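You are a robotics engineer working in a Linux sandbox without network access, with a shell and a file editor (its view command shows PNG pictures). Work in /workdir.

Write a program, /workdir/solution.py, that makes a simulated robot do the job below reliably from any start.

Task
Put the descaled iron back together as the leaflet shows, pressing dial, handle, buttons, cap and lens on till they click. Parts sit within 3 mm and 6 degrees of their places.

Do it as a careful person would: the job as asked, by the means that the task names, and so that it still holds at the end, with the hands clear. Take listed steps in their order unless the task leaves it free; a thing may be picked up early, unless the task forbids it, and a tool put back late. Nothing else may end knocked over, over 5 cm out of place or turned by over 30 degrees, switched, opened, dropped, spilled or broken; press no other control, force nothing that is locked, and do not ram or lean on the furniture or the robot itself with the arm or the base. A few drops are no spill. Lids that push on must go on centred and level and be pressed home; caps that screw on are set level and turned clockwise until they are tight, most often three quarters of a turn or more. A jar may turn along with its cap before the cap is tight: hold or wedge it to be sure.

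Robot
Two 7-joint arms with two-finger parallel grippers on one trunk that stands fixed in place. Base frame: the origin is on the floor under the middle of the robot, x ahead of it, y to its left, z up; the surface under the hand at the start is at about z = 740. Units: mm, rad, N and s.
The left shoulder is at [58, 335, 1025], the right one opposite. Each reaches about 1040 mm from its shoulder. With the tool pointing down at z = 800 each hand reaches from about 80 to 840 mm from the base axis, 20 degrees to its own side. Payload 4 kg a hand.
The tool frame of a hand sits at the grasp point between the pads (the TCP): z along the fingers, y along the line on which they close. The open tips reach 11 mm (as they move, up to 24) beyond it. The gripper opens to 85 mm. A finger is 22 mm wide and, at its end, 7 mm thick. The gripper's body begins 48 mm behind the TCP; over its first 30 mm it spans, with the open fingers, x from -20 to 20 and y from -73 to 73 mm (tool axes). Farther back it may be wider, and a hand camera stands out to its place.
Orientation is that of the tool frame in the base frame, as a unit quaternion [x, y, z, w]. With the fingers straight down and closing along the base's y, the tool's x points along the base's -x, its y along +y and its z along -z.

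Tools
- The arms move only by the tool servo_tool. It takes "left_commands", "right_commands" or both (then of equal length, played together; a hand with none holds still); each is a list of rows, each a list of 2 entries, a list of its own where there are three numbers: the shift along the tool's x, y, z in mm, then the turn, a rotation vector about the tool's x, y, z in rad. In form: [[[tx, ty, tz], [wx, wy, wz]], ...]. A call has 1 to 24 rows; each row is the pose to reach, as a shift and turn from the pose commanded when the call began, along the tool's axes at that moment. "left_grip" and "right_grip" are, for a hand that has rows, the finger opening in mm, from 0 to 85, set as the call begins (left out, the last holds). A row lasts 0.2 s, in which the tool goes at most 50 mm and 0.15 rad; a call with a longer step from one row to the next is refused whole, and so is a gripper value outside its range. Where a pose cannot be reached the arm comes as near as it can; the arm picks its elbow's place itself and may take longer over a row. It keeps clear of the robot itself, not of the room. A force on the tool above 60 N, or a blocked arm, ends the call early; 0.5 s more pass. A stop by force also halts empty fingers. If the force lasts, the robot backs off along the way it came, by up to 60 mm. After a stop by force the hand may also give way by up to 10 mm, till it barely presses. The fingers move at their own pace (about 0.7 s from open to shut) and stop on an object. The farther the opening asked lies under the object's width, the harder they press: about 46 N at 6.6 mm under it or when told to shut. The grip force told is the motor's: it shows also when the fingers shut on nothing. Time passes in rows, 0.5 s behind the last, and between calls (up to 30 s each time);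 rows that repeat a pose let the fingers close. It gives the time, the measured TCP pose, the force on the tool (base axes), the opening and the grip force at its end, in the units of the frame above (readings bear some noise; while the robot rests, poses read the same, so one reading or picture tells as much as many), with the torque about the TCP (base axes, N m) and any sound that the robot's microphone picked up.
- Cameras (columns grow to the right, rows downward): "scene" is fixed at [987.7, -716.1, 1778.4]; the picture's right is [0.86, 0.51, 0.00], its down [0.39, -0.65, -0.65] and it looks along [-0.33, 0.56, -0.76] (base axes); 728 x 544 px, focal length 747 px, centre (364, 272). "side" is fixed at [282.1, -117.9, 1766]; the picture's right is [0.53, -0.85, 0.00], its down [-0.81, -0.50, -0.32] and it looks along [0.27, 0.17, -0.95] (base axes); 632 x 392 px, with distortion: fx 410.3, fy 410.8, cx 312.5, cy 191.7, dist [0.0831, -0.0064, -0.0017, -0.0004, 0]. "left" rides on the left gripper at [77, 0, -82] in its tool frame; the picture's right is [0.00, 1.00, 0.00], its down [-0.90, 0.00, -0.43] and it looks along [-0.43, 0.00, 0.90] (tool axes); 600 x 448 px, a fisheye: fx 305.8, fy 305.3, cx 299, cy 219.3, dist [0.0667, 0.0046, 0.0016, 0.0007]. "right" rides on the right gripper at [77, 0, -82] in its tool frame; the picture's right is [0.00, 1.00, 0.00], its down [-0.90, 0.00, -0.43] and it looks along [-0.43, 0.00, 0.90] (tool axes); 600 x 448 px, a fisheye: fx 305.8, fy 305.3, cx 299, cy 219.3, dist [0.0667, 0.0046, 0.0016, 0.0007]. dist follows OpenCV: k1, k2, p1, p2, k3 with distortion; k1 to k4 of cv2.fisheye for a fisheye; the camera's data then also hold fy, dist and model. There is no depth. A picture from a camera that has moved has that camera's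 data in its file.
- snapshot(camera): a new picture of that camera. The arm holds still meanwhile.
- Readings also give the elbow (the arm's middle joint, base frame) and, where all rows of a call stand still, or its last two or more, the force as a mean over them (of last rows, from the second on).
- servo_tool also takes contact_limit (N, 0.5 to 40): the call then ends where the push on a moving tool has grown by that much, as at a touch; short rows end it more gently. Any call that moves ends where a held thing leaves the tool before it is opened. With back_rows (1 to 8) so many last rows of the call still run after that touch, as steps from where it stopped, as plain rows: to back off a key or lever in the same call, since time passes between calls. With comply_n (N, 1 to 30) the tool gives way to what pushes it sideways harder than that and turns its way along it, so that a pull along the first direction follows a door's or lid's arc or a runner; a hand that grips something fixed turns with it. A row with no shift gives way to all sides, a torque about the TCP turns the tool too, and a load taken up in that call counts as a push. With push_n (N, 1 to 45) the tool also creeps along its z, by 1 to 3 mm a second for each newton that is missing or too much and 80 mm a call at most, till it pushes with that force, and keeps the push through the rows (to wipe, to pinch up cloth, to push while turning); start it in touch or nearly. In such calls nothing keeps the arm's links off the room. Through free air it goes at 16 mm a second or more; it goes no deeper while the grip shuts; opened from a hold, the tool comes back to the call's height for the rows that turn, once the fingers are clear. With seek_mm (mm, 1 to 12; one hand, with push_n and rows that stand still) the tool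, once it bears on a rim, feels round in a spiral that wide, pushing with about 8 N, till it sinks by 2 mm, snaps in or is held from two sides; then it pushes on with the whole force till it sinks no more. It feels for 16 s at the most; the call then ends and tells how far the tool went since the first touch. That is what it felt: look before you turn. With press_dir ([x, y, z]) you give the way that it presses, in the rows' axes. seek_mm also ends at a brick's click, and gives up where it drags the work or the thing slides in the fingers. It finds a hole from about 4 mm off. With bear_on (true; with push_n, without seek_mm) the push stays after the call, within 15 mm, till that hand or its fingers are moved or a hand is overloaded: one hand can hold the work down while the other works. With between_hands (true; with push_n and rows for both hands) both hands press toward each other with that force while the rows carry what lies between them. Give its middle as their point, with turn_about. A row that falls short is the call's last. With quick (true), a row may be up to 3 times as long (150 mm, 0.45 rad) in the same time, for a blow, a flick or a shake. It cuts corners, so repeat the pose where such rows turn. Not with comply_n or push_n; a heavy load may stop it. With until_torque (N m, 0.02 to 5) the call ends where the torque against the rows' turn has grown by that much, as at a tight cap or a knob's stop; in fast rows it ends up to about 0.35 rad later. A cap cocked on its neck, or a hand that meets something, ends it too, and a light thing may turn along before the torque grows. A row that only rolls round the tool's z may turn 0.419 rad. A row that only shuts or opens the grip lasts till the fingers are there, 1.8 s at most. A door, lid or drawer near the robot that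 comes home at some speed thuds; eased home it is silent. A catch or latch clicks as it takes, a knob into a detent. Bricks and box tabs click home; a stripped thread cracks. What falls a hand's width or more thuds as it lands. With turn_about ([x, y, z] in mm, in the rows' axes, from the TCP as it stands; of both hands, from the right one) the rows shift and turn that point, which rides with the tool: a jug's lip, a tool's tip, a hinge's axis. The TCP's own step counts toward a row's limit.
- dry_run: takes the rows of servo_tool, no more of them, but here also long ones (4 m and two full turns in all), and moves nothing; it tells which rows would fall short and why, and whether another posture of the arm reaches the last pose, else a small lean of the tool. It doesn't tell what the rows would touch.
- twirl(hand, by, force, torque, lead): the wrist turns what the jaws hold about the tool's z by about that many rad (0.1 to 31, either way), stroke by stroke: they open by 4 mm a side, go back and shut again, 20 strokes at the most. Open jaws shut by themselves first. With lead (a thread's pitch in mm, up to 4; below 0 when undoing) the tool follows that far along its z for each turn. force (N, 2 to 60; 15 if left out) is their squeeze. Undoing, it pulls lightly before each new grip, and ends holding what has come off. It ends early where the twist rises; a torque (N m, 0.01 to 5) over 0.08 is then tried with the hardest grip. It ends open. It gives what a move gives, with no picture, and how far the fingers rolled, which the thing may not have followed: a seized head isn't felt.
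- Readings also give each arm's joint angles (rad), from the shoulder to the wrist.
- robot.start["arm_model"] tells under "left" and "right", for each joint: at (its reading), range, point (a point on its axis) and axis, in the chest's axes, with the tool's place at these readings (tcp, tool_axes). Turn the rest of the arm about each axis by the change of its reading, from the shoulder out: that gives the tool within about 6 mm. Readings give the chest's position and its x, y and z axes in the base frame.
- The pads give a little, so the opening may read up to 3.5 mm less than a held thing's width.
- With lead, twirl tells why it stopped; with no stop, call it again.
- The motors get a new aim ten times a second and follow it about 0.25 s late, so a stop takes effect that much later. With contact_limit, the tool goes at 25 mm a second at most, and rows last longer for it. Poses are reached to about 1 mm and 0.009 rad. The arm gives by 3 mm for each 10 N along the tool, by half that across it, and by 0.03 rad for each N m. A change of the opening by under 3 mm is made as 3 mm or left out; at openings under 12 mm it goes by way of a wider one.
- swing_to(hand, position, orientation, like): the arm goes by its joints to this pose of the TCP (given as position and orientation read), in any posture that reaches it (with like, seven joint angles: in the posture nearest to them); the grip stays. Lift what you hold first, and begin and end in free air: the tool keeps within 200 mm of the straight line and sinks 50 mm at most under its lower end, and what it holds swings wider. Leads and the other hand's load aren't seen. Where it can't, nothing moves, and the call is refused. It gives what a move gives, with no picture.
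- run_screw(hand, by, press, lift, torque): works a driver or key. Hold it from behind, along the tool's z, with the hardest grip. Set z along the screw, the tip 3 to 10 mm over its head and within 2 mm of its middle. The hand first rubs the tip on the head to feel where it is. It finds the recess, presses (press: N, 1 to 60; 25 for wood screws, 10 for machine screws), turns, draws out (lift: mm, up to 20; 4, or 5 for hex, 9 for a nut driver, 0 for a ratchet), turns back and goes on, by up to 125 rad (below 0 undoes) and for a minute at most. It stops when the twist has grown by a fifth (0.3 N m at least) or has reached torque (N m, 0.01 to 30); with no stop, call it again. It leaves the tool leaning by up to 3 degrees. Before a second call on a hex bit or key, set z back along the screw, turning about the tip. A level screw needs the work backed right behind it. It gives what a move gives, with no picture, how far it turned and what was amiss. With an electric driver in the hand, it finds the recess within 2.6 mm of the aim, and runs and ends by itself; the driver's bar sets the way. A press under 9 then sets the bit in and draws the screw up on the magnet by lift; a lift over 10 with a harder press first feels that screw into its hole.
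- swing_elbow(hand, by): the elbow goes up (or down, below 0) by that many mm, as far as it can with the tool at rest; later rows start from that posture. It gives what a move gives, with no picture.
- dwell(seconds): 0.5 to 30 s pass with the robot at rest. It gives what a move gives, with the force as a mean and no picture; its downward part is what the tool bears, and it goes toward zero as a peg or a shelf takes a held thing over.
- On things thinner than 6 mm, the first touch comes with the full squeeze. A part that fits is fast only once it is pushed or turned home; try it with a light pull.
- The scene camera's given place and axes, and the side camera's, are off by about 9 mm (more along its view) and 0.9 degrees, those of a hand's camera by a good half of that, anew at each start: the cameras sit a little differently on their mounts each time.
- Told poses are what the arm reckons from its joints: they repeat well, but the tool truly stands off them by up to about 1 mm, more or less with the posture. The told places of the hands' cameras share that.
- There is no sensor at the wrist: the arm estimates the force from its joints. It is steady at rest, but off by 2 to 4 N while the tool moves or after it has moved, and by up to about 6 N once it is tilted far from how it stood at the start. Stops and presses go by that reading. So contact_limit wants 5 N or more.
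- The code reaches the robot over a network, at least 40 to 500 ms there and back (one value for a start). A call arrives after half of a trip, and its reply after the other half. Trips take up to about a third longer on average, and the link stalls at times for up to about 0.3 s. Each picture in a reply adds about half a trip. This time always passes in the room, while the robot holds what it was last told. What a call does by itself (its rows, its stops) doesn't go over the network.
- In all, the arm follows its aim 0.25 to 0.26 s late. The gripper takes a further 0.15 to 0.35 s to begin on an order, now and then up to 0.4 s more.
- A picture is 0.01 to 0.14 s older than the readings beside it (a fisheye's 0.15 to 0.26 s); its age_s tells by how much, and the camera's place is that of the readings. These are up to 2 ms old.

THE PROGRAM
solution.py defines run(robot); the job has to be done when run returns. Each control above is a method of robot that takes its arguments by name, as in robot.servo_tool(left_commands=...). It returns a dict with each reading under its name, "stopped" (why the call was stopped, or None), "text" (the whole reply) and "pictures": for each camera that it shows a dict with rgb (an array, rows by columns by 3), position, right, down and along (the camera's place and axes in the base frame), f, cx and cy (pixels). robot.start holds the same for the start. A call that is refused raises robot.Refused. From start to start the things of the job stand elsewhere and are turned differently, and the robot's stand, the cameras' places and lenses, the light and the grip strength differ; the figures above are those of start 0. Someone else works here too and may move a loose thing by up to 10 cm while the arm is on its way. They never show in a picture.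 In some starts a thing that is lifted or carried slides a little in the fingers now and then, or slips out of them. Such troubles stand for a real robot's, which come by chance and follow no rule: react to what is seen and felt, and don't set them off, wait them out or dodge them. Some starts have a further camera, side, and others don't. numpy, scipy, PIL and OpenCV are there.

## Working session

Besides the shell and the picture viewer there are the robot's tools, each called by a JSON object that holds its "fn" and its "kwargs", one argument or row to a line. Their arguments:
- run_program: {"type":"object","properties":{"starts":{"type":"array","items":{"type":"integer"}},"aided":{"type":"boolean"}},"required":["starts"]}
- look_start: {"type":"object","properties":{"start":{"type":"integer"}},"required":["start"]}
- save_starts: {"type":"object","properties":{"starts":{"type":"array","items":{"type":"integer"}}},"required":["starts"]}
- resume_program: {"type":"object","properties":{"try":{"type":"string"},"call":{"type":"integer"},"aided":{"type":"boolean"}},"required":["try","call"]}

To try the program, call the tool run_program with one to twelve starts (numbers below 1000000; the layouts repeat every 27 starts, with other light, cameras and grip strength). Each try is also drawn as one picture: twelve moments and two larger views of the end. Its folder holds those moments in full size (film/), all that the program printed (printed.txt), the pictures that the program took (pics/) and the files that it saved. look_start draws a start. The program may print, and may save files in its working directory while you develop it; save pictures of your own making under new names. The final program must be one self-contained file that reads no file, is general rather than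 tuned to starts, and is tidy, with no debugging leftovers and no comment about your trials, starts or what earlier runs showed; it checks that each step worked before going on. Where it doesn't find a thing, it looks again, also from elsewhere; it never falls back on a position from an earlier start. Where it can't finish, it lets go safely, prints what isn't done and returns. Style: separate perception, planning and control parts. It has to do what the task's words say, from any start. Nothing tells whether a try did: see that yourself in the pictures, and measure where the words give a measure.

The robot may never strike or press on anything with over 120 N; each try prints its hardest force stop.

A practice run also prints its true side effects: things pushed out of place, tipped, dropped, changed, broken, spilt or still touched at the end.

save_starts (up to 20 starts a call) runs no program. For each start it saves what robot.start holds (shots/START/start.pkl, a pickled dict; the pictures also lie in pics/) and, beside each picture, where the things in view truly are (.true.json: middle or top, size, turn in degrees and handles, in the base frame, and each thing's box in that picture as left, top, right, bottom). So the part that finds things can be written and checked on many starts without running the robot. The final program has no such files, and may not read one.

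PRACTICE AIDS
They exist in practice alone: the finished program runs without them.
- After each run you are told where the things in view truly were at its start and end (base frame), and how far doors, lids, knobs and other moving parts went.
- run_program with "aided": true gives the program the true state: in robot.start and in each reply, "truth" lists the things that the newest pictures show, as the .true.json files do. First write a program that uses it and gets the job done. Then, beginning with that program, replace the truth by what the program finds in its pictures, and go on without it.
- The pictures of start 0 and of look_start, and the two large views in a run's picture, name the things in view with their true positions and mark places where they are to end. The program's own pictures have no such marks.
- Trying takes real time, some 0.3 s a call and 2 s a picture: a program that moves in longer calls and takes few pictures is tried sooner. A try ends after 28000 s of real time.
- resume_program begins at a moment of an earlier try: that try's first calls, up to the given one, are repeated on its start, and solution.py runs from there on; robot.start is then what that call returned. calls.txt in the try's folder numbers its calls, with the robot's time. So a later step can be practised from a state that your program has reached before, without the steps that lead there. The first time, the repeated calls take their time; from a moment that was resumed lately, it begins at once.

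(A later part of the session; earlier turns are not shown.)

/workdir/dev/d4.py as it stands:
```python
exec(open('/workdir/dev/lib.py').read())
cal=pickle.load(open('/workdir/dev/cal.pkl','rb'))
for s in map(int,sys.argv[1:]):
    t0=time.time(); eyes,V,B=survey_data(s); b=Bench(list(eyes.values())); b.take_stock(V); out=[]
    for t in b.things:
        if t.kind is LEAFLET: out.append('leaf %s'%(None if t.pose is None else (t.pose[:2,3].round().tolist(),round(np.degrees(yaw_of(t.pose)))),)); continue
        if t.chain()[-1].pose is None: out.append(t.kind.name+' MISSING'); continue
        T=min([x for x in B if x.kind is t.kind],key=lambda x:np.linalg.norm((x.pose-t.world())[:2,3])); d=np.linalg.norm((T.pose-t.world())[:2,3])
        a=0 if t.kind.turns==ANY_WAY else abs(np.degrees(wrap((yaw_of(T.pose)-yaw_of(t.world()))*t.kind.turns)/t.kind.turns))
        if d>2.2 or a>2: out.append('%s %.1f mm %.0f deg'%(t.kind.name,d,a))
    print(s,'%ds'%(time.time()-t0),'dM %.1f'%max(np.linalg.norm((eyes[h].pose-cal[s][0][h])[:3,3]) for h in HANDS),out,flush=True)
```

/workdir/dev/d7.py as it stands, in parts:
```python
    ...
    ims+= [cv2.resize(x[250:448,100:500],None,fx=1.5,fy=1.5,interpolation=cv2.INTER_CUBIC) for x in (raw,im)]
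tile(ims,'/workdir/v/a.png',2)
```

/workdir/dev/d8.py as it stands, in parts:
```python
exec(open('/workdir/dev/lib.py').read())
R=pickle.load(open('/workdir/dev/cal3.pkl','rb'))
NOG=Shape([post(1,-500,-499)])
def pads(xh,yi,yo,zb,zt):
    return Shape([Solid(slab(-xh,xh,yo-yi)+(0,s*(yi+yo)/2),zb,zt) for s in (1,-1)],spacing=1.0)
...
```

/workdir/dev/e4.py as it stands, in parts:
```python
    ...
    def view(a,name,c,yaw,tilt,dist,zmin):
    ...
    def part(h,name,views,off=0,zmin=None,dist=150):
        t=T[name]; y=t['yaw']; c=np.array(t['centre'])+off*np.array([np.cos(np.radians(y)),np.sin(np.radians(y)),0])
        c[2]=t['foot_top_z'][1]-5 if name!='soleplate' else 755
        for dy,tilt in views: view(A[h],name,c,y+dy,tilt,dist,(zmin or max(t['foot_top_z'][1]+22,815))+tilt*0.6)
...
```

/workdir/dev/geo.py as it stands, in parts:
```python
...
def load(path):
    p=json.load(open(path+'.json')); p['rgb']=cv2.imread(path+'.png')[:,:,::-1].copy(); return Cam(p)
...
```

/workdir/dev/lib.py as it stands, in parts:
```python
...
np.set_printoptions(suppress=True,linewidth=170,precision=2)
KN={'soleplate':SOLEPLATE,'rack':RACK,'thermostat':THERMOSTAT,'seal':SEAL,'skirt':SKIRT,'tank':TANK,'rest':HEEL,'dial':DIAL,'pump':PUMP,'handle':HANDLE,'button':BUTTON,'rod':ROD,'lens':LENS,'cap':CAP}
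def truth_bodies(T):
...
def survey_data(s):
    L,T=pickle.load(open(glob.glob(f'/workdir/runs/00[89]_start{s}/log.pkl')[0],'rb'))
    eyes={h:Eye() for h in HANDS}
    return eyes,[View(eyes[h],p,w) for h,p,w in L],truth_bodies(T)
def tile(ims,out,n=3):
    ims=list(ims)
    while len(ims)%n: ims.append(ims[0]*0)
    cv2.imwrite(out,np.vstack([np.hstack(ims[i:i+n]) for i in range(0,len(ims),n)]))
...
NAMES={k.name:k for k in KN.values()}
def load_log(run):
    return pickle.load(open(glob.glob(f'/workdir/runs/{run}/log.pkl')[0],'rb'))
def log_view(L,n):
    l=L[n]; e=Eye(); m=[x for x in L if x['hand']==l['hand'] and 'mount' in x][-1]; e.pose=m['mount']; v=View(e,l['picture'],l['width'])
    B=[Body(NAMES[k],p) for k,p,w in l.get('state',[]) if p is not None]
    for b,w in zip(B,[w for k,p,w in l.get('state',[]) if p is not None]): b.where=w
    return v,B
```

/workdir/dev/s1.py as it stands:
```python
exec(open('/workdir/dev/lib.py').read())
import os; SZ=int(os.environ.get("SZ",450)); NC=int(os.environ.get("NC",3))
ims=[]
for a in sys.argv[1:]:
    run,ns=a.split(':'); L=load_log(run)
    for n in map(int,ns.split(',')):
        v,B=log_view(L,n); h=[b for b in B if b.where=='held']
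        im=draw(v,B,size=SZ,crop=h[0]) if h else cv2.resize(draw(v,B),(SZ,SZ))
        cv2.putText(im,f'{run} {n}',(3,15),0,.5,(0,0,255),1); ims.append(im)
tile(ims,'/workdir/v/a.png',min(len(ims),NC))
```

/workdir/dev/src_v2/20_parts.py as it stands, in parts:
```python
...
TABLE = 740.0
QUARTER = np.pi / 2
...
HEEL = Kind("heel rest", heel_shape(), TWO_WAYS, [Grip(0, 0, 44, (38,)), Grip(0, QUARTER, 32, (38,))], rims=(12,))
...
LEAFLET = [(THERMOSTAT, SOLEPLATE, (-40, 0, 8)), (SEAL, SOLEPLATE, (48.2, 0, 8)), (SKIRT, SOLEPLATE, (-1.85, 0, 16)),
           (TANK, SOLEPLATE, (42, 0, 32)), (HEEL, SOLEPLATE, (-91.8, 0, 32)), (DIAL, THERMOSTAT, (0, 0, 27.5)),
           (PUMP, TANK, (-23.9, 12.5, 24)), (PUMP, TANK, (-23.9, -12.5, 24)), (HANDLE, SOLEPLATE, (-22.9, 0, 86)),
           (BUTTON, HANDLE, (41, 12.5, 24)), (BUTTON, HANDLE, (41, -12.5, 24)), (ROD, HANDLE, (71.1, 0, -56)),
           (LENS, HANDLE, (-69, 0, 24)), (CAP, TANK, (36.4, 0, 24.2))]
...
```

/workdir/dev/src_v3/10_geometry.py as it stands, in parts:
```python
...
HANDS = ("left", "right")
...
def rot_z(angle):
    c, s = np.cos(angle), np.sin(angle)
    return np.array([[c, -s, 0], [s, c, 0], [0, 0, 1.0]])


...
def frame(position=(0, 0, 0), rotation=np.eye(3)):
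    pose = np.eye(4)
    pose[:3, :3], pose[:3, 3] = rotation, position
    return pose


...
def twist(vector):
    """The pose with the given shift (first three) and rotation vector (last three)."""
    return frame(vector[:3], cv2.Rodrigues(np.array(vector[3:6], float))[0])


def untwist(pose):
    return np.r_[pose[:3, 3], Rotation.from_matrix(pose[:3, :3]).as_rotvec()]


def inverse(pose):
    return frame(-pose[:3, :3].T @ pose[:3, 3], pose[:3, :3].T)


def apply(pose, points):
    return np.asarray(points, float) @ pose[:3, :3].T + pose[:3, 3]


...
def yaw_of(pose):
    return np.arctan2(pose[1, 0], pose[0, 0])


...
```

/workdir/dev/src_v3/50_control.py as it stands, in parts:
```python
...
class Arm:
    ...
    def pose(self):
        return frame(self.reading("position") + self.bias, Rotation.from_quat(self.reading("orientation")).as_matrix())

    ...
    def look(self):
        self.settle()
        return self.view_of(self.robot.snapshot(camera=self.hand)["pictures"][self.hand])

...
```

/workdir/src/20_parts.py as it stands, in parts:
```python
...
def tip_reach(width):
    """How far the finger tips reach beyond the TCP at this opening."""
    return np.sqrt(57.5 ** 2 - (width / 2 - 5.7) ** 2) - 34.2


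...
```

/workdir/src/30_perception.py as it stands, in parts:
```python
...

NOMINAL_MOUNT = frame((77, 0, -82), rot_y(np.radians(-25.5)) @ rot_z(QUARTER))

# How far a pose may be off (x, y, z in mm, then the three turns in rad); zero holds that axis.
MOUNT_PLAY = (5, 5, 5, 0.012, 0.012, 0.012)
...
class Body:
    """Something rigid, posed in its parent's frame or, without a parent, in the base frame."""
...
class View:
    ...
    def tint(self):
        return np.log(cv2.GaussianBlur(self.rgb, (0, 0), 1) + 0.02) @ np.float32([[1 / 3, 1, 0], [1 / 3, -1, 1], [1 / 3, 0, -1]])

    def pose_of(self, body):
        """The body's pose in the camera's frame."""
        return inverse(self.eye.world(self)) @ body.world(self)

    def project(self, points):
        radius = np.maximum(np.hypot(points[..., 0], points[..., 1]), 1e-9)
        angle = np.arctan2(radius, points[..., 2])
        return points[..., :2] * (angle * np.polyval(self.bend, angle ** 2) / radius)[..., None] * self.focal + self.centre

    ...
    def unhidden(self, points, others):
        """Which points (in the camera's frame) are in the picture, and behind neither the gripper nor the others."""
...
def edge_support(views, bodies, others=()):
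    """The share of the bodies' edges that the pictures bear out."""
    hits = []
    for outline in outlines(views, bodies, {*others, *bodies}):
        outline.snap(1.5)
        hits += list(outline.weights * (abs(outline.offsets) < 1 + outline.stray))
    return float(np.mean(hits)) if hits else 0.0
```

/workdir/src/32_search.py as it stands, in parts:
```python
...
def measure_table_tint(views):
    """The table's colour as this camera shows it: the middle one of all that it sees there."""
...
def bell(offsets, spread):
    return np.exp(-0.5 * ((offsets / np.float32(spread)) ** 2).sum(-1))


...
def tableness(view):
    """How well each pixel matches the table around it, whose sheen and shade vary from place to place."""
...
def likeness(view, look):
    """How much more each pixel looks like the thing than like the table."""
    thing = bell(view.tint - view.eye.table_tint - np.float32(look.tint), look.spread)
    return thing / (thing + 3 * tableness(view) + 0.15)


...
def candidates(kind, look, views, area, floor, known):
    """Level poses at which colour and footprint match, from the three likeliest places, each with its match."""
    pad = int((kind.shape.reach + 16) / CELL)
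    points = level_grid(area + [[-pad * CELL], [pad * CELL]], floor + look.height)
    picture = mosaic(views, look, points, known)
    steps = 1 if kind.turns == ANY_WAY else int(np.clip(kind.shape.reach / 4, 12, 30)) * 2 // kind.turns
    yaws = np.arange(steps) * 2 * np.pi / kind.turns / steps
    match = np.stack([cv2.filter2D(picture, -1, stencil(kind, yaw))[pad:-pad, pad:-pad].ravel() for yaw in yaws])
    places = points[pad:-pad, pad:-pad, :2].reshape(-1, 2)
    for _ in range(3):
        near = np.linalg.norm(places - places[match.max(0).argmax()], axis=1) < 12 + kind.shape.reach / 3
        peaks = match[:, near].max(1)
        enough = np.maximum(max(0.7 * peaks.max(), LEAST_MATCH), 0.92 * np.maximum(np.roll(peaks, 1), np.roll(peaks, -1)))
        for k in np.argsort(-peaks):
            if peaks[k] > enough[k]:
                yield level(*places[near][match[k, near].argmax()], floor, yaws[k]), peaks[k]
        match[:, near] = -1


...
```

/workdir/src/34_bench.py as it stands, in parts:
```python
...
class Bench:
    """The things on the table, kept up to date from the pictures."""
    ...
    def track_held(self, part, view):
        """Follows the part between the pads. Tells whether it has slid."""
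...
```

```bash
cd /workdir && cat > dev/d9.py <<'EOF'
exec(open('/workdir/dev/lib.py').read())
R=pickle.load(open('/workdir/dev/cal3.pkl','rb'))
s=3; eyes,V,B=survey_data(s)
for h in HANDS: eyes[h].pose=R[s][0][0][h]; eyes[h].table_tint=measure_table_tint([v for v in V if v.eye is eyes[h]])
known=[Body(NAMES.get(k,LEAFLET),p) for k,p in R[s][1] if k in('dial','skirt','soleplate','handle','leaflet','tank')]
H=[b for b in B if b.kind is HEEL][0]; print(H.pose[:2,3],np.degrees(yaw_of(H.pose)))
for p,m in candidates(HEEL,HEEL.look,V,WORK_AREA,TABLE,known): print(p[:2,3],round(np.degrees(yaw_of(p))),m)
ims=[]
for v in V:
    if v.unhidden(apply(v.pose_of(H),[[0,0,30]]),[])[0]:
        px=v.project(apply(v.pose_of(H),[[0,0,30]]))[0]; print(v.eye.table_tint, v.tint[int(px[1]),int(px[0])]-v.eye.table_tint, edge_support([v],[H]))
        ims+=[(v.rgb[:,:,::-1]*255).astype('u1'),(np.dstack([likeness(v,HEEL.look),tableness(v),likeness(v,HEEL.look)])*255).astype('u1')]
tile([cv2.resize(i,(300,224)) for i in ims],'/workdir/v/a.png',4)
EOF
python3 dev/d9.py
```

```text
[549. 469.] 146.0
[ 386. -368.] 60 0.17184097
[ 382. -368.] 45 0.1708662
[388. 368.] 120 0.16729757
[384. 368.] 135 0.16359553
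[ 414. -268.] 0 0.16606617
[ 392. -286.] 60 0.16385056
[ 390. -282.] 45 0.15313987
[-0.3   0.06  0.17] [ 0.32 -0.06 -0.17] 0.397909939289093
[-0.44  0.19  0.28] [ 0.18 -0.13 -0.18] 0.7429453730583191
[-0.3   0.06  0.17] [ 0.28 -0.12 -0.17] 0.3750957250595093
[-0.3   0.06  0.17] [ 0.04 -0.1  -0.13] 0.4778425097465515
[-0.3   0.06  0.17] [ 0.32 -0.06 -0.17] 0.38290444016456604
```

View /workdir/v/a.png

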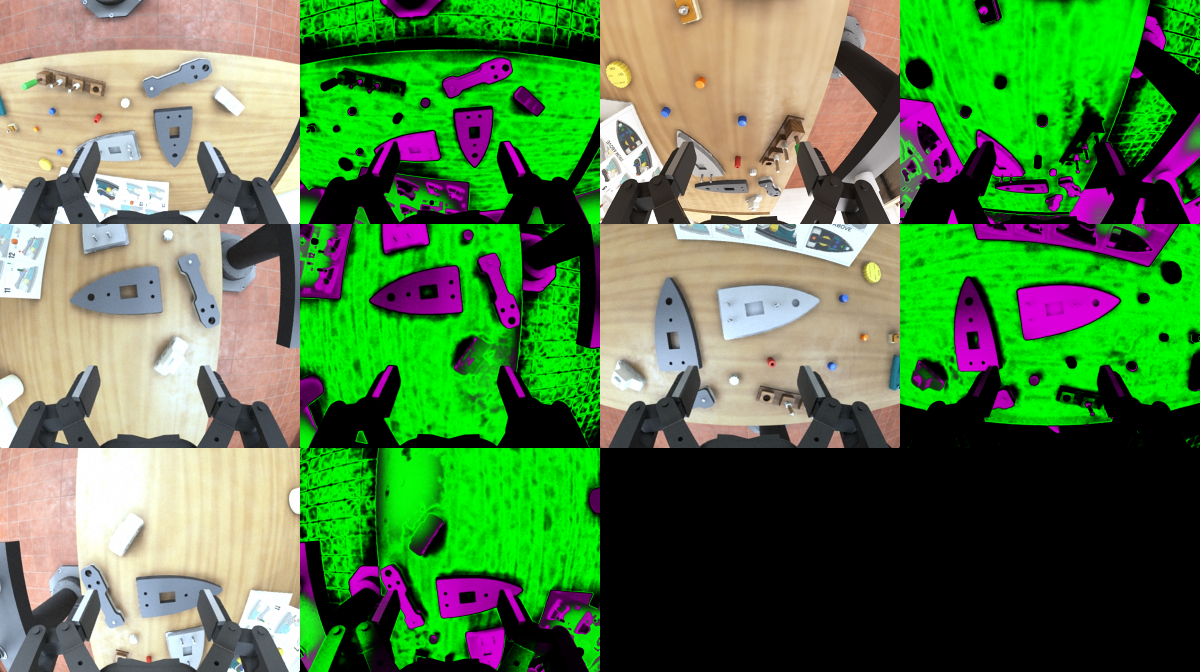

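```bash
cd /workdir && python3 - <<'EOF'
p='src/30_perception.py'; s=open(p).read()
s=s.replace('''        return np.log(cv2.GaussianBlur(self.rgb, (0, 0), 1) + 0.02) @ np.float32([[1 / 3, 1, 0], [1 / 3, -1, 1], [1 / 3, 0, -1]])''','''        return np.log(cv2.GaussianBlur(self.rgb, (0, 0), 1) + 0.02) @ TO_TINT''')
s=s.replace('''# How far a pose may be off''','''TO_TINT = np.float32([[1 / 3, 1, 0], [1 / 3, -1, 1], [1 / 3, 0, -1]])

# How far a pose may be off''').replace("@ rot_z(QUARTER))\n\nTO_TINT","@ rot_z(QUARTER))\nTO_TINT")
open(p,'w').write(s)
p='src/32_search.py'; s=open(p).read()
s=s.replace('''    thing = bell(view.tint - view.eye.table_tint - np.float32(look.tint), look.spread)
''','''    saturated = np.minimum((view.eye.table_tint + np.float32(look.tint)) @ np.linalg.inv(TO_TINT), 0) @ TO_TINT
    thing = bell(view.tint - saturated, look.spread)
''')
s=s.replace("from the three likeliest places","from the five likeliest places").replace("for _ in range(3):\n        near","for _ in range(5):\n        near")
open(p,'w').write(s)
EOF
sed -i 's/^for p,m in.*/for p,m in list(candidates(HEEL,HEEL.look,V,WORK_AREA,TABLE,known))[:6]: print(p[:2,3],round(np.degrees(yaw_of(p))),m)/' dev/d9.py; python3 dev/d9.py | head -8
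cat > dev/hd2.py <<'EOF'
exec(open('/workdir/dev/lib.py').read())
rng=np.random.default_rng(int(sys.argv[1])); bench=Bench([])
for r in sys.argv[2:]:
    L=load_log(r)
    for n,l in enumerate(L):
        if not any(w=='held' and p is not None for k,p,w in l.get('state',[])): continue
        v,B=log_view(L,n); b=[b for b in B if b.where=='held'][0]
        P0=frame((0,0,tip_reach(l['width'])-7)); pads=Body(None,P0,v.eye.parent); part=Body(b.kind,inverse(P0)@inverse(v.pose)@b.pose,pads)
        foot=lambda: (pads.pose@part.pose)[:3,3]; f0=foot(); t0=time.time()
        sl=bench.track_held(part,v); out='%s sup%.2f %s'%('SLID' if sl else 'kept',edge_support([v],[part]),(foot()-f0).round(1)); f0=foot(); P1=pads.pose; dt=time.time()-t0
        for k in range(3):
            a=rng.uniform(0,6.3); m=rng.uniform(2,5); pads.pose=P1@twist((m*np.cos(a),0,m*np.sin(a),0,rng.uniform(-.06,.06),0)); e0=foot()-f0
            sl=bench.track_held(part,v); e=foot()-f0; out+=' | %s(%.0f,%.0f) %.1f %.1f p%.1f'%('' if sl else 'MISSED',e0[0],e0[2],e[0],e[2],np.degrees(untwist(inverse(P1)@pads.pose)[4]))
        print(r[-2:],n,b.kind.name[:6].ljust(6),out,flush=True)
print(dt)
EOF
(python3 dev/hd2.py 0 012_start0 > /tmp/a.txt 2>&1 &  python3 dev/hd2.py 1 012_start13 012_start2 012_start1 > /tmp/b.txt 2>&1; wait); cat /tmp/a.txt /tmp/b.txt
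```

```text
[549. 469.] 146.0
[548. 464.] 150 0.22500671
[550. 462.] 135 0.21758953
[ 386. -368.] 60 0.17536326
[ 382. -368.] 45 0.17346999
[ 390. -284.] 60 0.16731665
[ 414. -270.] 0 0.16563162
[-0.3   0.06  0.17] [ 0.32 -0.06 -0.17] 0.397909939289093
t0 14 thermo kept sup0.83 [ 0.  0. -0.] | (-3,-2) -0.0 -0.1 p-0.1 | (5,1) 0.1 -0.2 p-0.1 | (-3,-3) -0.2 0.2 p-0.1
t0 15 thermo kept sup0.80 [-0.2 -0.   0. ] | (3,-2) 0.3 -0.7 p-0.5 | (2,-1) 0.3 -0.8 p-0.4 | (2,4) 0.1 -0.4 p-0.3
t0 16 thermo kept sup0.83 [-0. -0.  0.] | (-2,3) 0.1 -0.1 p-0.2 | (3,3) 0.2 -0.3 p-0.1 | (-1,-2) 0.2 -0.3 p-0.1
t0 20 seal   kept sup0.62 [-0.1  0.1 -0.1] | (4,-0) -2.3 4.7 p1.7 | (-2,-3) -2.5 4.8 p1.4 | (-1,-4) -2.1 4.2 p1.3
t0 21 seal   kept sup0.46 [-0.1  0.1 -0.1] | (-4,1) -3.7 6.8 p1.0 | (-3,3) -4.0 7.3 p1.1 | (-3,-2) 2.1 -3.9 p-2.4
t0 22 seal   kept sup0.46 [-0.1  0.  -0.1] | (2,-2) 3.1 -5.4 p-2.8 | (5,2) 2.4 -4.4 p-2.7 | (-1,4) -4.0 7.2 p1.0
t0 26 skirt  kept sup0.79 [ 0.   0.  -0.1] | MISSED(-1,2) -0.2 0.4 p-0.5 | (0,-3) -0.0 0.0 p-0.0 | (-3,1) -0.1 0.1 p-0.1
t0 27 skirt  kept sup0.87 [ 0.  0. -0.] | (-2,-1) -0.0 0.0 p-0.0 | (1,5) -0.0 0.0 p-0.0 | (4,2) -0.0 0.0 p-0.0
t0 28 skirt  kept sup0.80 [ 0.  0. -0.] | (-5,2) -0.0 0.0 p-0.0 | (-3,2) -0.0 0.0 p0.0 | (4,-1) 0.0 -0.0 p0.0
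t0 32 tank   kept sup0.76 [0. 0. 0.] | (-2,1) 0.0 -0.0 p0.0 | (-3,3) 0.0 -0.0 p0.0 | (3,-0) 0.2 0.0 p0.2
t0 33 tank   kept sup0.77 [-0.  0.  0.] | (2,-4) 0.0 -0.0 p-0.0 | (5,-2) 0.0 -0.0 p0.0 | (5,5) 0.0 -0.0 p0.0
t0 34 tank   kept sup0.73 [ 0. -0.  0.] | (0,-4) 0.0 -0.0 p-0.0 | (1,-5) 0.0 -0.0 p-0.0 | (-1,0) 0.0 -0.0 p0.0
t0 38 heel r kept sup0.49 [-0.1 -0.1  0. ] | (5,1) 0.1 -0.4 p-0.3 | (1,0) 0.0 -0.5 p-0.4 | (3,-3) 0.1 -0.6 p-0.6
t0 39 heel r kept sup0.51 [-0.  0. -0.] | (2,1) 0.1 -0.3 p-0.3 | MISSED(1,3) 0.1 2.7 p3.0 | (-4,-1) -0.0 -0.2 p-0.3
t0 40 heel r kept sup0.51 [-0.1 -0.   0. ] | MISSED(0,-2) -0.3 -1.9 p-2.6 | MISSED(-1,4) -0.7 3.3 p0.5 | (0,-4) 0.1 -0.7 p-0.8
t0 44 dial   kept sup0.94 [-0.1  0.1  0.1] | MISSED(-4,2) -1.4 1.6 p0.1 | MISSED(3,-1) 1.2 -1.1 p0.8 | (-4,-3) 0.2 -0.1 p0.7
t0 45 dial   kept sup0.87 [-0.4  0.2 -1.1] | (-5,2) -2.1 1.9 p-16.7 | (2,-3) -1.7 1.8 p-15.7 | (3,0) -2.3 2.0 p-17.2
t0 46 dial   SLID sup0.54 [-6.8 -1.1 -3.3] | MISSED(-2,-2) -0.8 -1.0 p1.9 | MISSED(3,-1) 2.1 -1.4 p2.2 | (3,1) 0.9 -0.9 p0.6
t0 50 pump   kept sup0.78 [-0.3  0.   0.1] | (-3,0) 0.6 -1.3 p-0.6 | (1,3) -1.0 1.6 p0.4 | MISSED(2,-2) 1.5 -2.7 p-1.1
t0 51 pump   kept sup0.73 [-0.2  0.  -0. ] | (1,-0) 1.6 -3.0 p-1.4 | (4,-3) 0.5 -0.7 p2.1 | (6,-1) 0.2 -0.4 p-0.3
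t0 52 pump   kept sup0.80 [-0.1 -0.   0. ] | MISSED(-0,-2) 1.0 -2.4 p-1.5 | (-4,-4) 2.1 -3.8 p-1.7 | MISSED(-3,3) -2.0 3.3 p1.2
t0 56 pump   kept sup0.70 [-0.2  0.  -0. ] | (-2,-1) 1.6 -3.2 p-1.5 | MISSED(0,-0) 0.2 0.0 p3.0 | MISSED(-0,-1) 0.1 -0.6 p2.1
t0 57 pump   kept sup0.76 [-0.3  0.   0.2] | (3,-1) 1.6 -2.8 p1.7 | (-0,3) -0.8 1.4 p0.3 | (-1,-2) 0.6 -1.0 p2.3
t0 58 pump   kept sup0.82 [-0.2 -0.   0.1] | (4,2) -1.1 2.2 p3.3 | (-1,2) 0.1 -0.0 p2.5 | (-1,-2) -0.8 1.6 p3.1
t0 62 handle kept sup0.85 [ 0.  0. -0.] | (3,-2) -0.0 0.0 p-0.0 | (-0,-5) -0.0 -0.0 p-0.0 | (3,1) -0.0 0.0 p-0.0
t0 63 handle kept sup0.86 [-0. -0.  0.] | (-3,-3) -0.0 0.0 p-0.0 | (-1,-3) -0.0 -0.0 p-0.0 | (-3,1) 0.0 -0.0 p0.0
t0 64 handle kept sup0.78 [ 0.  0. -0.] | (3,2) 0.0 0.0 p0.0 | (2,-3) -0.0 0.0 p-0.0 | (2,5) -0.0 0.0 p-0.0
t0 68 button SLID sup0.72 [-3.   0.   4.8] | (-4,1) -0.4 0.7 p0.5 | (-3,-4) 0.0 -0.1 p-0.0 | MISSED(1,-3) 1.5 -2.5 p-1.2
t0 69 button SLID sup0.75 [-2.3 -0.1  3.7] | (4,-0) 0.4 -0.7 p-0.8 | (-5,2) -0.8 1.1 p-0.1 | (-1,-4) -0.5 1.0 p2.1
t0 70 button kept sup0.65 [-0.1  0.   0.2] | (-2,4) -2.2 3.5 p3.5 | MISSED(-2,2) -1.9 2.4 p0.4 | (2,2) -2.1 3.1 p2.6
t0 74 button SLID sup0.76 [-2.4 -0.1  3.6] | (-1,-5) -0.0 -0.0 p-0.4 | (-1,-4) 0.2 -0.1 p1.0 | (2,-3) 0.3 -0.3 p0.4
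t0 75 button SLID sup0.74 [-2.6 -0.1  4.2] | (4,-1) 0.2 -0.3 p0.0 | (3,-2) 0.2 -0.3 p0.2 | (-1,-3) 0.1 -0.1 p0.2
t0 76 button kept sup0.65 [-0.1  0.   0.2] | (-2,-1) -1.8 2.8 p2.7 | (3,2) -1.5 2.5 p2.5 | (-4,2) -2.8 4.4 p3.2
t0 80 rod    SLID sup0.73 [-1.6  0.2 -5.2] | (7,-0) 0.7 -2.7 p-0.8 | (-2,-4) 0.8 -3.1 p-0.9 | (3,-3) 0.5 -1.8 p-0.5
t0 81 rod    SLID sup0.68 [-0.9  0.4 -6.6] | (1,0) 1.0 -3.1 p-0.8 | MISSED(-3,2) -1.3 1.9 p-0.0 | (1,-3) 0.8 -3.8 p-1.2
t0 82 rod    kept sup0.41 [-0.4 -0.2 -0.1] | (1,2) -8.8 0.4 p-9.2 | (2,4) -10.9 0.7 p-10.1 | (-9,-1) -10.7 0.2 p-10.2
t0 86 lens   SLID sup0.97 [-2.3  0.2  3.4] | (-1,-3) 0.7 -0.9 p0.1 | (-2,-3) 0.8 -0.8 p0.6 | MISSED(2,-1) 1.3 -1.5 p0.1
t0 87 lens   SLID sup0.94 [-1.5  0.1  2.2] | (3,0) -0.1 0.2 p0.4 | (1,-4) -0.4 0.5 p0.1 | (-2,-1) -0.2 0.5 p1.0
t0 88 lens   SLID sup0.95 [-2.3  0.1  3.2] | (-1,-4) 0.5 -0.4 p0.7 | (3,1) -0.1 0.3 p0.9 | (-3,3) -0.2 0.4 p0.7
t0 92 cap    kept sup0.63 [0.1 0.1 0.2] | (2,3) -7.7 6.8 p-7.4 | (2,2) -3.3 5.3 p2.9 | (2,-2) -5.4 3.2 p-8.3
t0 93 cap    SLID sup0.87 [ 0.6  0.7 -1.5] | MISSED(2,-3) 1.7 -2.8 p-0.4 | MISSED(-1,2) -1.6 1.5 p-3.3 | (-1,-1) -0.5 0.6 p0.1
t0 94 cap    SLID sup0.74 [-7.3  1.1  6.5] | (2,2) -0.5 0.3 p-1.5 | MISSED(0,4) -1.5 3.1 p0.9 | MISSED(-0,-2) 0.7 -1.5 p-1.1
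0.18608880043029785
13 14 thermo kept sup0.78 [-0.  -0.  -0.1] | (-5,-0) -0.1 -0.5 p-1.2 | (3,-1) -0.1 -0.4 p-0.9 | (2,-3) -0.1 -0.4 p-0.9
13 15 thermo SLID sup0.77 [-2.8 -0.   1.6] | (4,1) -0.1 0.1 p-0.1 | (-3,4) -0.5 0.5 p-0.1 | MISSED(-3,1) -1.2 1.0 p-0.6
13 16 thermo SLID sup0.80 [-3.  -0.   2.4] | (1,3) -0.1 -0.1 p-0.3 | (-0,3) -0.1 0.1 p-0.0 | (4,-1) -0.1 -0.1 p-0.4
t2 14 thermo kept sup0.83 [-0.1  0.   0.1] | (0,3) -0.0 -0.0 p-0.1 | (-2,-0) 0.0 -0.1 p-0.1 | (2,-4) 0.1 -0.3 p-0.3
t2 15 thermo SLID sup0.87 [2.1 0.  1.6] | (3,1) 0.0 -0.1 p-0.0 | (4,2) 0.0 0.0 p0.1 | (-2,-1) -0.0 -0.0 p-0.0
t2 16 thermo SLID sup0.89 [2.2 0.  1.6] | (-3,-0) -0.1 0.1 p0.1 | (3,4) -0.0 0.1 p0.1 | (1,-2) 0.1 -0.1 p-0.0
t1 14 thermo kept sup0.83 [ 0.  -0.  -0.1] | (1,2) -0.1 0.2 p0.1 | (3,-4) 0.1 -0.0 p0.1 | MISSED(-0,2) -0.5 1.2 p0.9
t1 15 thermo kept sup0.88 [ 0.  -0.  -0.1] | (-1,-5) 0.1 -0.2 p-0.1 | (1,4) 0.1 -0.1 p0.1 | (2,-1) 0.2 -0.3 p0.0
t1 16 thermo kept sup0.92 [ 0. -0.  0.] | (3,-2) -0.0 0.1 p0.0 | (5,1) 0.1 -0.1 p0.2 | (3,-4) 0.1 -0.0 p0.2
t1 20 seal   kept sup0.56 [-0.1  0.1 -0.1] | (-1,4) -3.9 6.9 p2.1 | (2,-2) -3.0 5.4 p1.6 | (1,3) -3.4 6.1 p1.7
t1 21 seal   kept sup0.52 [-0. -0.  0.] | (-1,-2) 3.4 -6.3 p-3.7 | (3,0) -2.9 5.2 p1.2 | (3,2) -3.1 5.5 p1.3
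t1 22 seal   kept sup0.54 [-0.  0. -0.] | (-1,-4) 2.9 -5.3 p-3.3 | (3,-3) -2.2 3.9 p0.4 | (-3,3) -3.9 6.6 p1.4
t1 26 skirt  kept sup0.76 [ 0. -0. -0.] | (2,-0) 0.0 -0.1 p0.2 | (3,1) 0.0 -0.0 p0.1 | (-1,-2) -0.0 -0.0 p0.0
t1 27 skirt  kept sup0.77 [ 0.  -0.  -0.1] | (-4,2) -0.0 0.0 p-0.1 | (-3,-2) -0.0 0.0 p0.0 | (-2,2) -0.0 0.0 p-0.1
t1 28 skirt  kept sup0.76 [ 0. -0. -0.] | (2,2) -0.0 0.0 p0.0 | (-1,3) 0.0 0.0 p0.0 | (5,-1) 0.0 -0.0 p0.0
t1 32 tank   kept sup0.85 [-0.  0. -0.] | (2,-3) 0.0 -0.0 p-0.0 | (-3,-4) 0.0 -0.0 p0.0 | (-5,-1) 0.0 0.0 p0.0
t1 33 tank   kept sup0.78 [-0.  -0.  -0.2] | (-5,-1) -0.0 -0.1 p-0.1 | (-1,-4) 0.0 -0.1 p-0.1 | (2,-1) -0.0 -0.0 p-0.1
t1 34 tank   kept sup0.76 [ 0.  0. -0.] | (3,-1) 0.0 0.0 p0.0 | (-0,2) 0.0 0.1 p0.0 | (4,-2) -0.0 0.0 p0.0
t1 38 heel r kept sup0.50 [-0. -0. -0.] | (-3,-3) -0.1 0.2 p0.1 | (1,4) -0.1 0.2 p0.1 | (3,5) -0.1 0.3 p0.3
t1 39 heel r kept sup0.42 [-0.1 -0.   0.1] | (-3,3) -0.0 -0.1 p-0.2 | (-5,2) -0.0 -0.2 p-0.3 | (-6,-0) -0.1 0.2 p0.1
t1 40 heel r kept sup0.44 [ 0. -0.  0.] | (-2,-4) 0.0 0.0 p0.1 | MISSED(1,-1) 0.2 -1.2 p-1.3 | (5,0) -0.0 0.1 p0.2
t1 44 dial   SLID sup0.89 [-1.5  0.1  0.8] | (-3,-3) -0.1 0.1 p-0.1 | MISSED(-4,2) -2.0 1.7 p-3.5 | MISSED(-3,0) -0.7 0.8 p-0.3
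t1 45 dial   SLID sup0.97 [-1.   0.3  0.3] | MISSED(2,2) 0.1 0.9 p0.1 | MISSED(-4,2) -1.2 1.4 p0.4 | MISSED(3,-3) 1.4 -1.5 p0.8
t1 46 dial   SLID sup0.94 [-0.   0.4 -3.1] | (-2,4) -2.4 0.6 p-8.7 | (4,3) -2.1 0.6 p-7.7 | (1,-3) -2.0 0.6 p-6.8
t1 50 pump   SLID sup0.74 [-2.4  0.3  2.1] | (3,1) 0.7 -1.9 p-0.8 | MISSED(0,-1) 0.6 -0.8 p2.9 | (0,3) 0.4 -1.1 p-0.5
t1 51 pump   kept sup0.76 [-0.4  0.1  0.1] | (-2,-3) 0.5 -1.5 p-1.2 | (1,1) -1.1 2.2 p0.4 | (-1,-1) -1.5 3.0 p0.7
t1 52 pump   kept sup0.75 [-0.4  0.1  0.1] | (5,-1) -0.1 0.4 p2.5 | (0,-4) 0.6 -1.3 p1.8 | (0,2) -1.4 3.0 p0.8
t1 56 pump   kept sup0.80 [-0.3  0.1  0.1] | (-4,-2) -0.0 -0.0 p-0.1 | MISSED(1,2) -0.7 1.9 p0.9 | (-5,-4) -0.5 1.0 p0.2
t1 57 pump   kept sup0.89 [-0.2  0.  -0.1] | (-6,1) -1.3 2.4 p0.3 | (-4,1) -1.2 2.2 p0.3 | (0,3) -1.0 1.9 p0.2
t1 58 pump   kept sup0.84 [-0.2 -0.   0.1] | (-0,-2) 1.0 -2.1 p-0.6 | (-1,-2) -1.0 1.9 p0.3 | (3,-1) 1.3 -2.5 p-0.8
t1 62 handle kept sup0.96 [ 0.  0. -0.] | (2,2) -0.0 0.0 p-0.0 | (2,-3) 0.0 0.0 p0.0 | (3,-2) -0.0 0.0 p-0.0
t1 63 handle kept sup0.89 [-0. -0.  0.] | (2,2) -0.0 0.1 p-0.1 | (-3,-3) -0.0 0.0 p-0.0 | (2,-4) -0.0 -0.0 p0.0
t1 64 handle kept sup0.93 [ 0. -0. -0.] | (-2,-4) -0.0 0.0 p-0.0 | (3,1) -0.0 0.0 p-0.0 | (-3,-4) -0.0 0.0 p-0.0
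t1 68 button SLID sup0.90 [-1.7  0.3  2.8] | MISSED(-0,-2) 0.6 -1.3 p-2.1 | (-0,4) -0.0 0.2 p0.6 | (-3,0) 0.1 0.0 p0.7
t1 69 button SLID sup0.88 [-1.7  0.2  2.8] | (4,-1) -0.1 0.2 p0.0 | (3,1) -0.3 0.3 p-0.1 | (-2,-2) -0.3 0.5 p0.1
t1 70 button SLID sup0.86 [-1.2  0.1  2.2] | (4,-1) 0.1 -0.1 p-0.1 | (2,1) 0.3 -0.3 p0.4 | (3,4) -0.4 0.6 p0.1
0.16451025009155273
```

```bash
cd /workdir
SZ=300 NC=4 python3 dev/s1.py 012_start0:20,44,50,68,80,86,92,94,46,70,82,88
```

```text
(no output)
```

View /workdir/v/a.png

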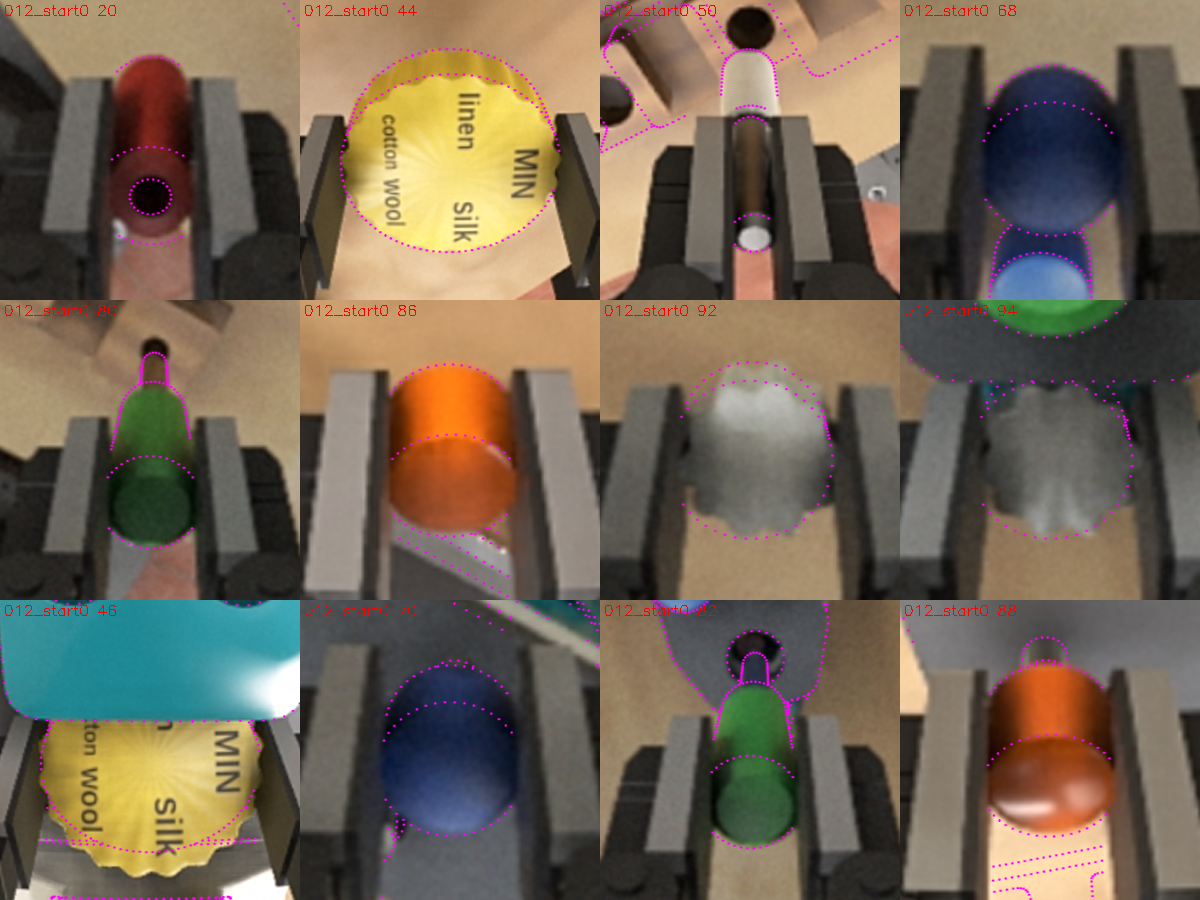

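```bash
cd /workdir && cat dev/leaf.py; ls v | head -50; python3 - <<'EOF'
import json,glob
for s in (0,1,2):
    f=glob.glob(f'/workdir/shots/{s}/pics/*scene*.true.json')[0]; T=json.load(open(f)); T=T if isinstance(T,list) else T.get('things',T)
    for t in T:
        if t['name'].split()[-1] in('dial','cap','lens','thermostat'): print({k:v for k,v in t.items() if k not in('box',)})
EOF
```

```text
import sys; sys.path.insert(0,'dev')
from geo import *
L=pickle.load(open('runs/005_start1/log.pkl','rb'))
a=np.array([837.8,396.5,747]); b=np.array([821.5,-20.3,748]); u=(b-a)/np.linalg.norm(b-a)
v=np.array([973.7,379.2,974])-a; v-=u*(u@v); v/=np.linalg.norm(v)
def panel(i,x0,x1,h0,h1,s=5.5):
    c=Cam(L[i][1]); X,H=np.meshgrid(np.arange(x0,x1,1/s),np.arange(h1,h0,-1/s))
    uv=c.project(a+X[...,None]*u+H[...,None]*v).astype('f4')
    return cv2.remap(c.rgb[:,:,::-1],uv[...,0],uv[...,1],cv2.INTER_CUBIC)
xs=(50,130,210,290,365)
P=[panel(i,xs[i]-48,xs[i]+48,172,272) for i in range(5)]+[panel(9-i,xs[i]-48,xs[i]+48,87,187) for i in range(5)]+[panel(10+i,xs[i]-48,xs[i]+48,0,100) for i in range(2)]
cv2.imwrite('v/a.png',np.vstack([np.hstack(P[0:3]),np.hstack(P[3:6])]))
cv2.imwrite('v/b.png',np.vstack([np.hstack(P[6:9]),np.hstack(P[9:12])]))
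cv2.imwrite('v/c.png',np.hstack([panel(12,170,300,0,100,6.5),panel(14,285,415,0,100,6.5)]))
a.png
b.png
c.png
{'name': 'cream thermostat', 'centre': [630.0, -149.0, 759.0], 'size': [36.0, 26.0, 38.0], 'yaw': -167.0, 'tilt': 0, 'foot_top_z': [740.0, 778.0]}
{'name': 'yellow heat dial', 'centre': [530.0, -163.0, 747.0], 'size': [54.0, 54.0, 15.0], 'yaw': 136.0, 'tilt': 0, 'foot_top_z': [740.0, 755.0]}
{'name': 'white filler cap', 'centre': [780.0, -52.0, 748.0], 'size': [22.0, 22.0, 16.0], 'yaw': 98.0, 'tilt': 0, 'foot_top_z': [740.0, 756.0]}
{'name': 'orange pilot lens', 'centre': [567.0, 46.0, 747.0], 'size': [16.0, 16.0, 14.0], 'yaw': -121.0, 'tilt': 0, 'foot_top_z': [740.0, 754.0]}
{'name': 'cream thermostat', 'centre': [562.0, -108.0, 759.0], 'size': [36.0, 26.0, 38.0], 'yaw': -128.0, 'tilt': 0, 'foot_top_z': [740.0, 778.0]}
{'name': 'yellow heat dial', 'centre': [805.0, -217.0, 747.0], 'size': [54.0, 54.0, 15.0], 'yaw': -131.0, 'tilt': 0, 'foot_top_z': [740.0, 755.0]}
{'name': 'white filler cap', 'centre': [458.0, 159.0, 748.0], 'size': [22.0, 22.0, 16.0], 'yaw': 25.0, 'tilt': 0, 'foot_top_z': [740.0, 756.0]}
{'name': 'orange pilot lens', 'centre': [564.0, -240.0, 747.0], 'size': [16.0, 16.0, 14.0], 'yaw': 150.0, 'tilt': 0, 'foot_top_z': [740.0, 754.0]}
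{'name': 'cream thermostat', 'centre': [481.0, -284.0, 759.0], 'size': [36.0, 26.0, 38.0], 'yaw': 66.0, 'tilt': 0, 'foot_top_z': [740.0, 778.0]}
{'name': 'yellow heat dial', 'centre': [647.0, -258.0, 747.0], 'size': [54.0, 54.0, 15.0], 'yaw': -126.0, 'tilt': 0, 'foot_top_z': [740.0, 755.0]}
{'name': 'white filler cap', 'centre': [890.0, -75.0, 748.0], 'size': [22.0, 22.0, 16.0], 'yaw': 66.0, 'tilt': 0, 'foot_top_z': [740.0, 756.0]}
{'name': 'orange pilot lens', 'centre': [461.0, -62.0, 747.0], 'size': [16.0, 16.0, 14.0], 'yaw': 163.0, 'tilt': 0, 'foot_top_z': [740.0, 754.0]}
```

```bash
cd /workdir && python3 dev/leaf.py && python3 -c "
import cv2
b=cv2.imread('v/b.png'); cv2.imwrite('v/b.png',cv2.resize(b,None,fx=.8,fy=.8,interpolation=cv2.INTER_AREA))"
```

```text
(no output)
```

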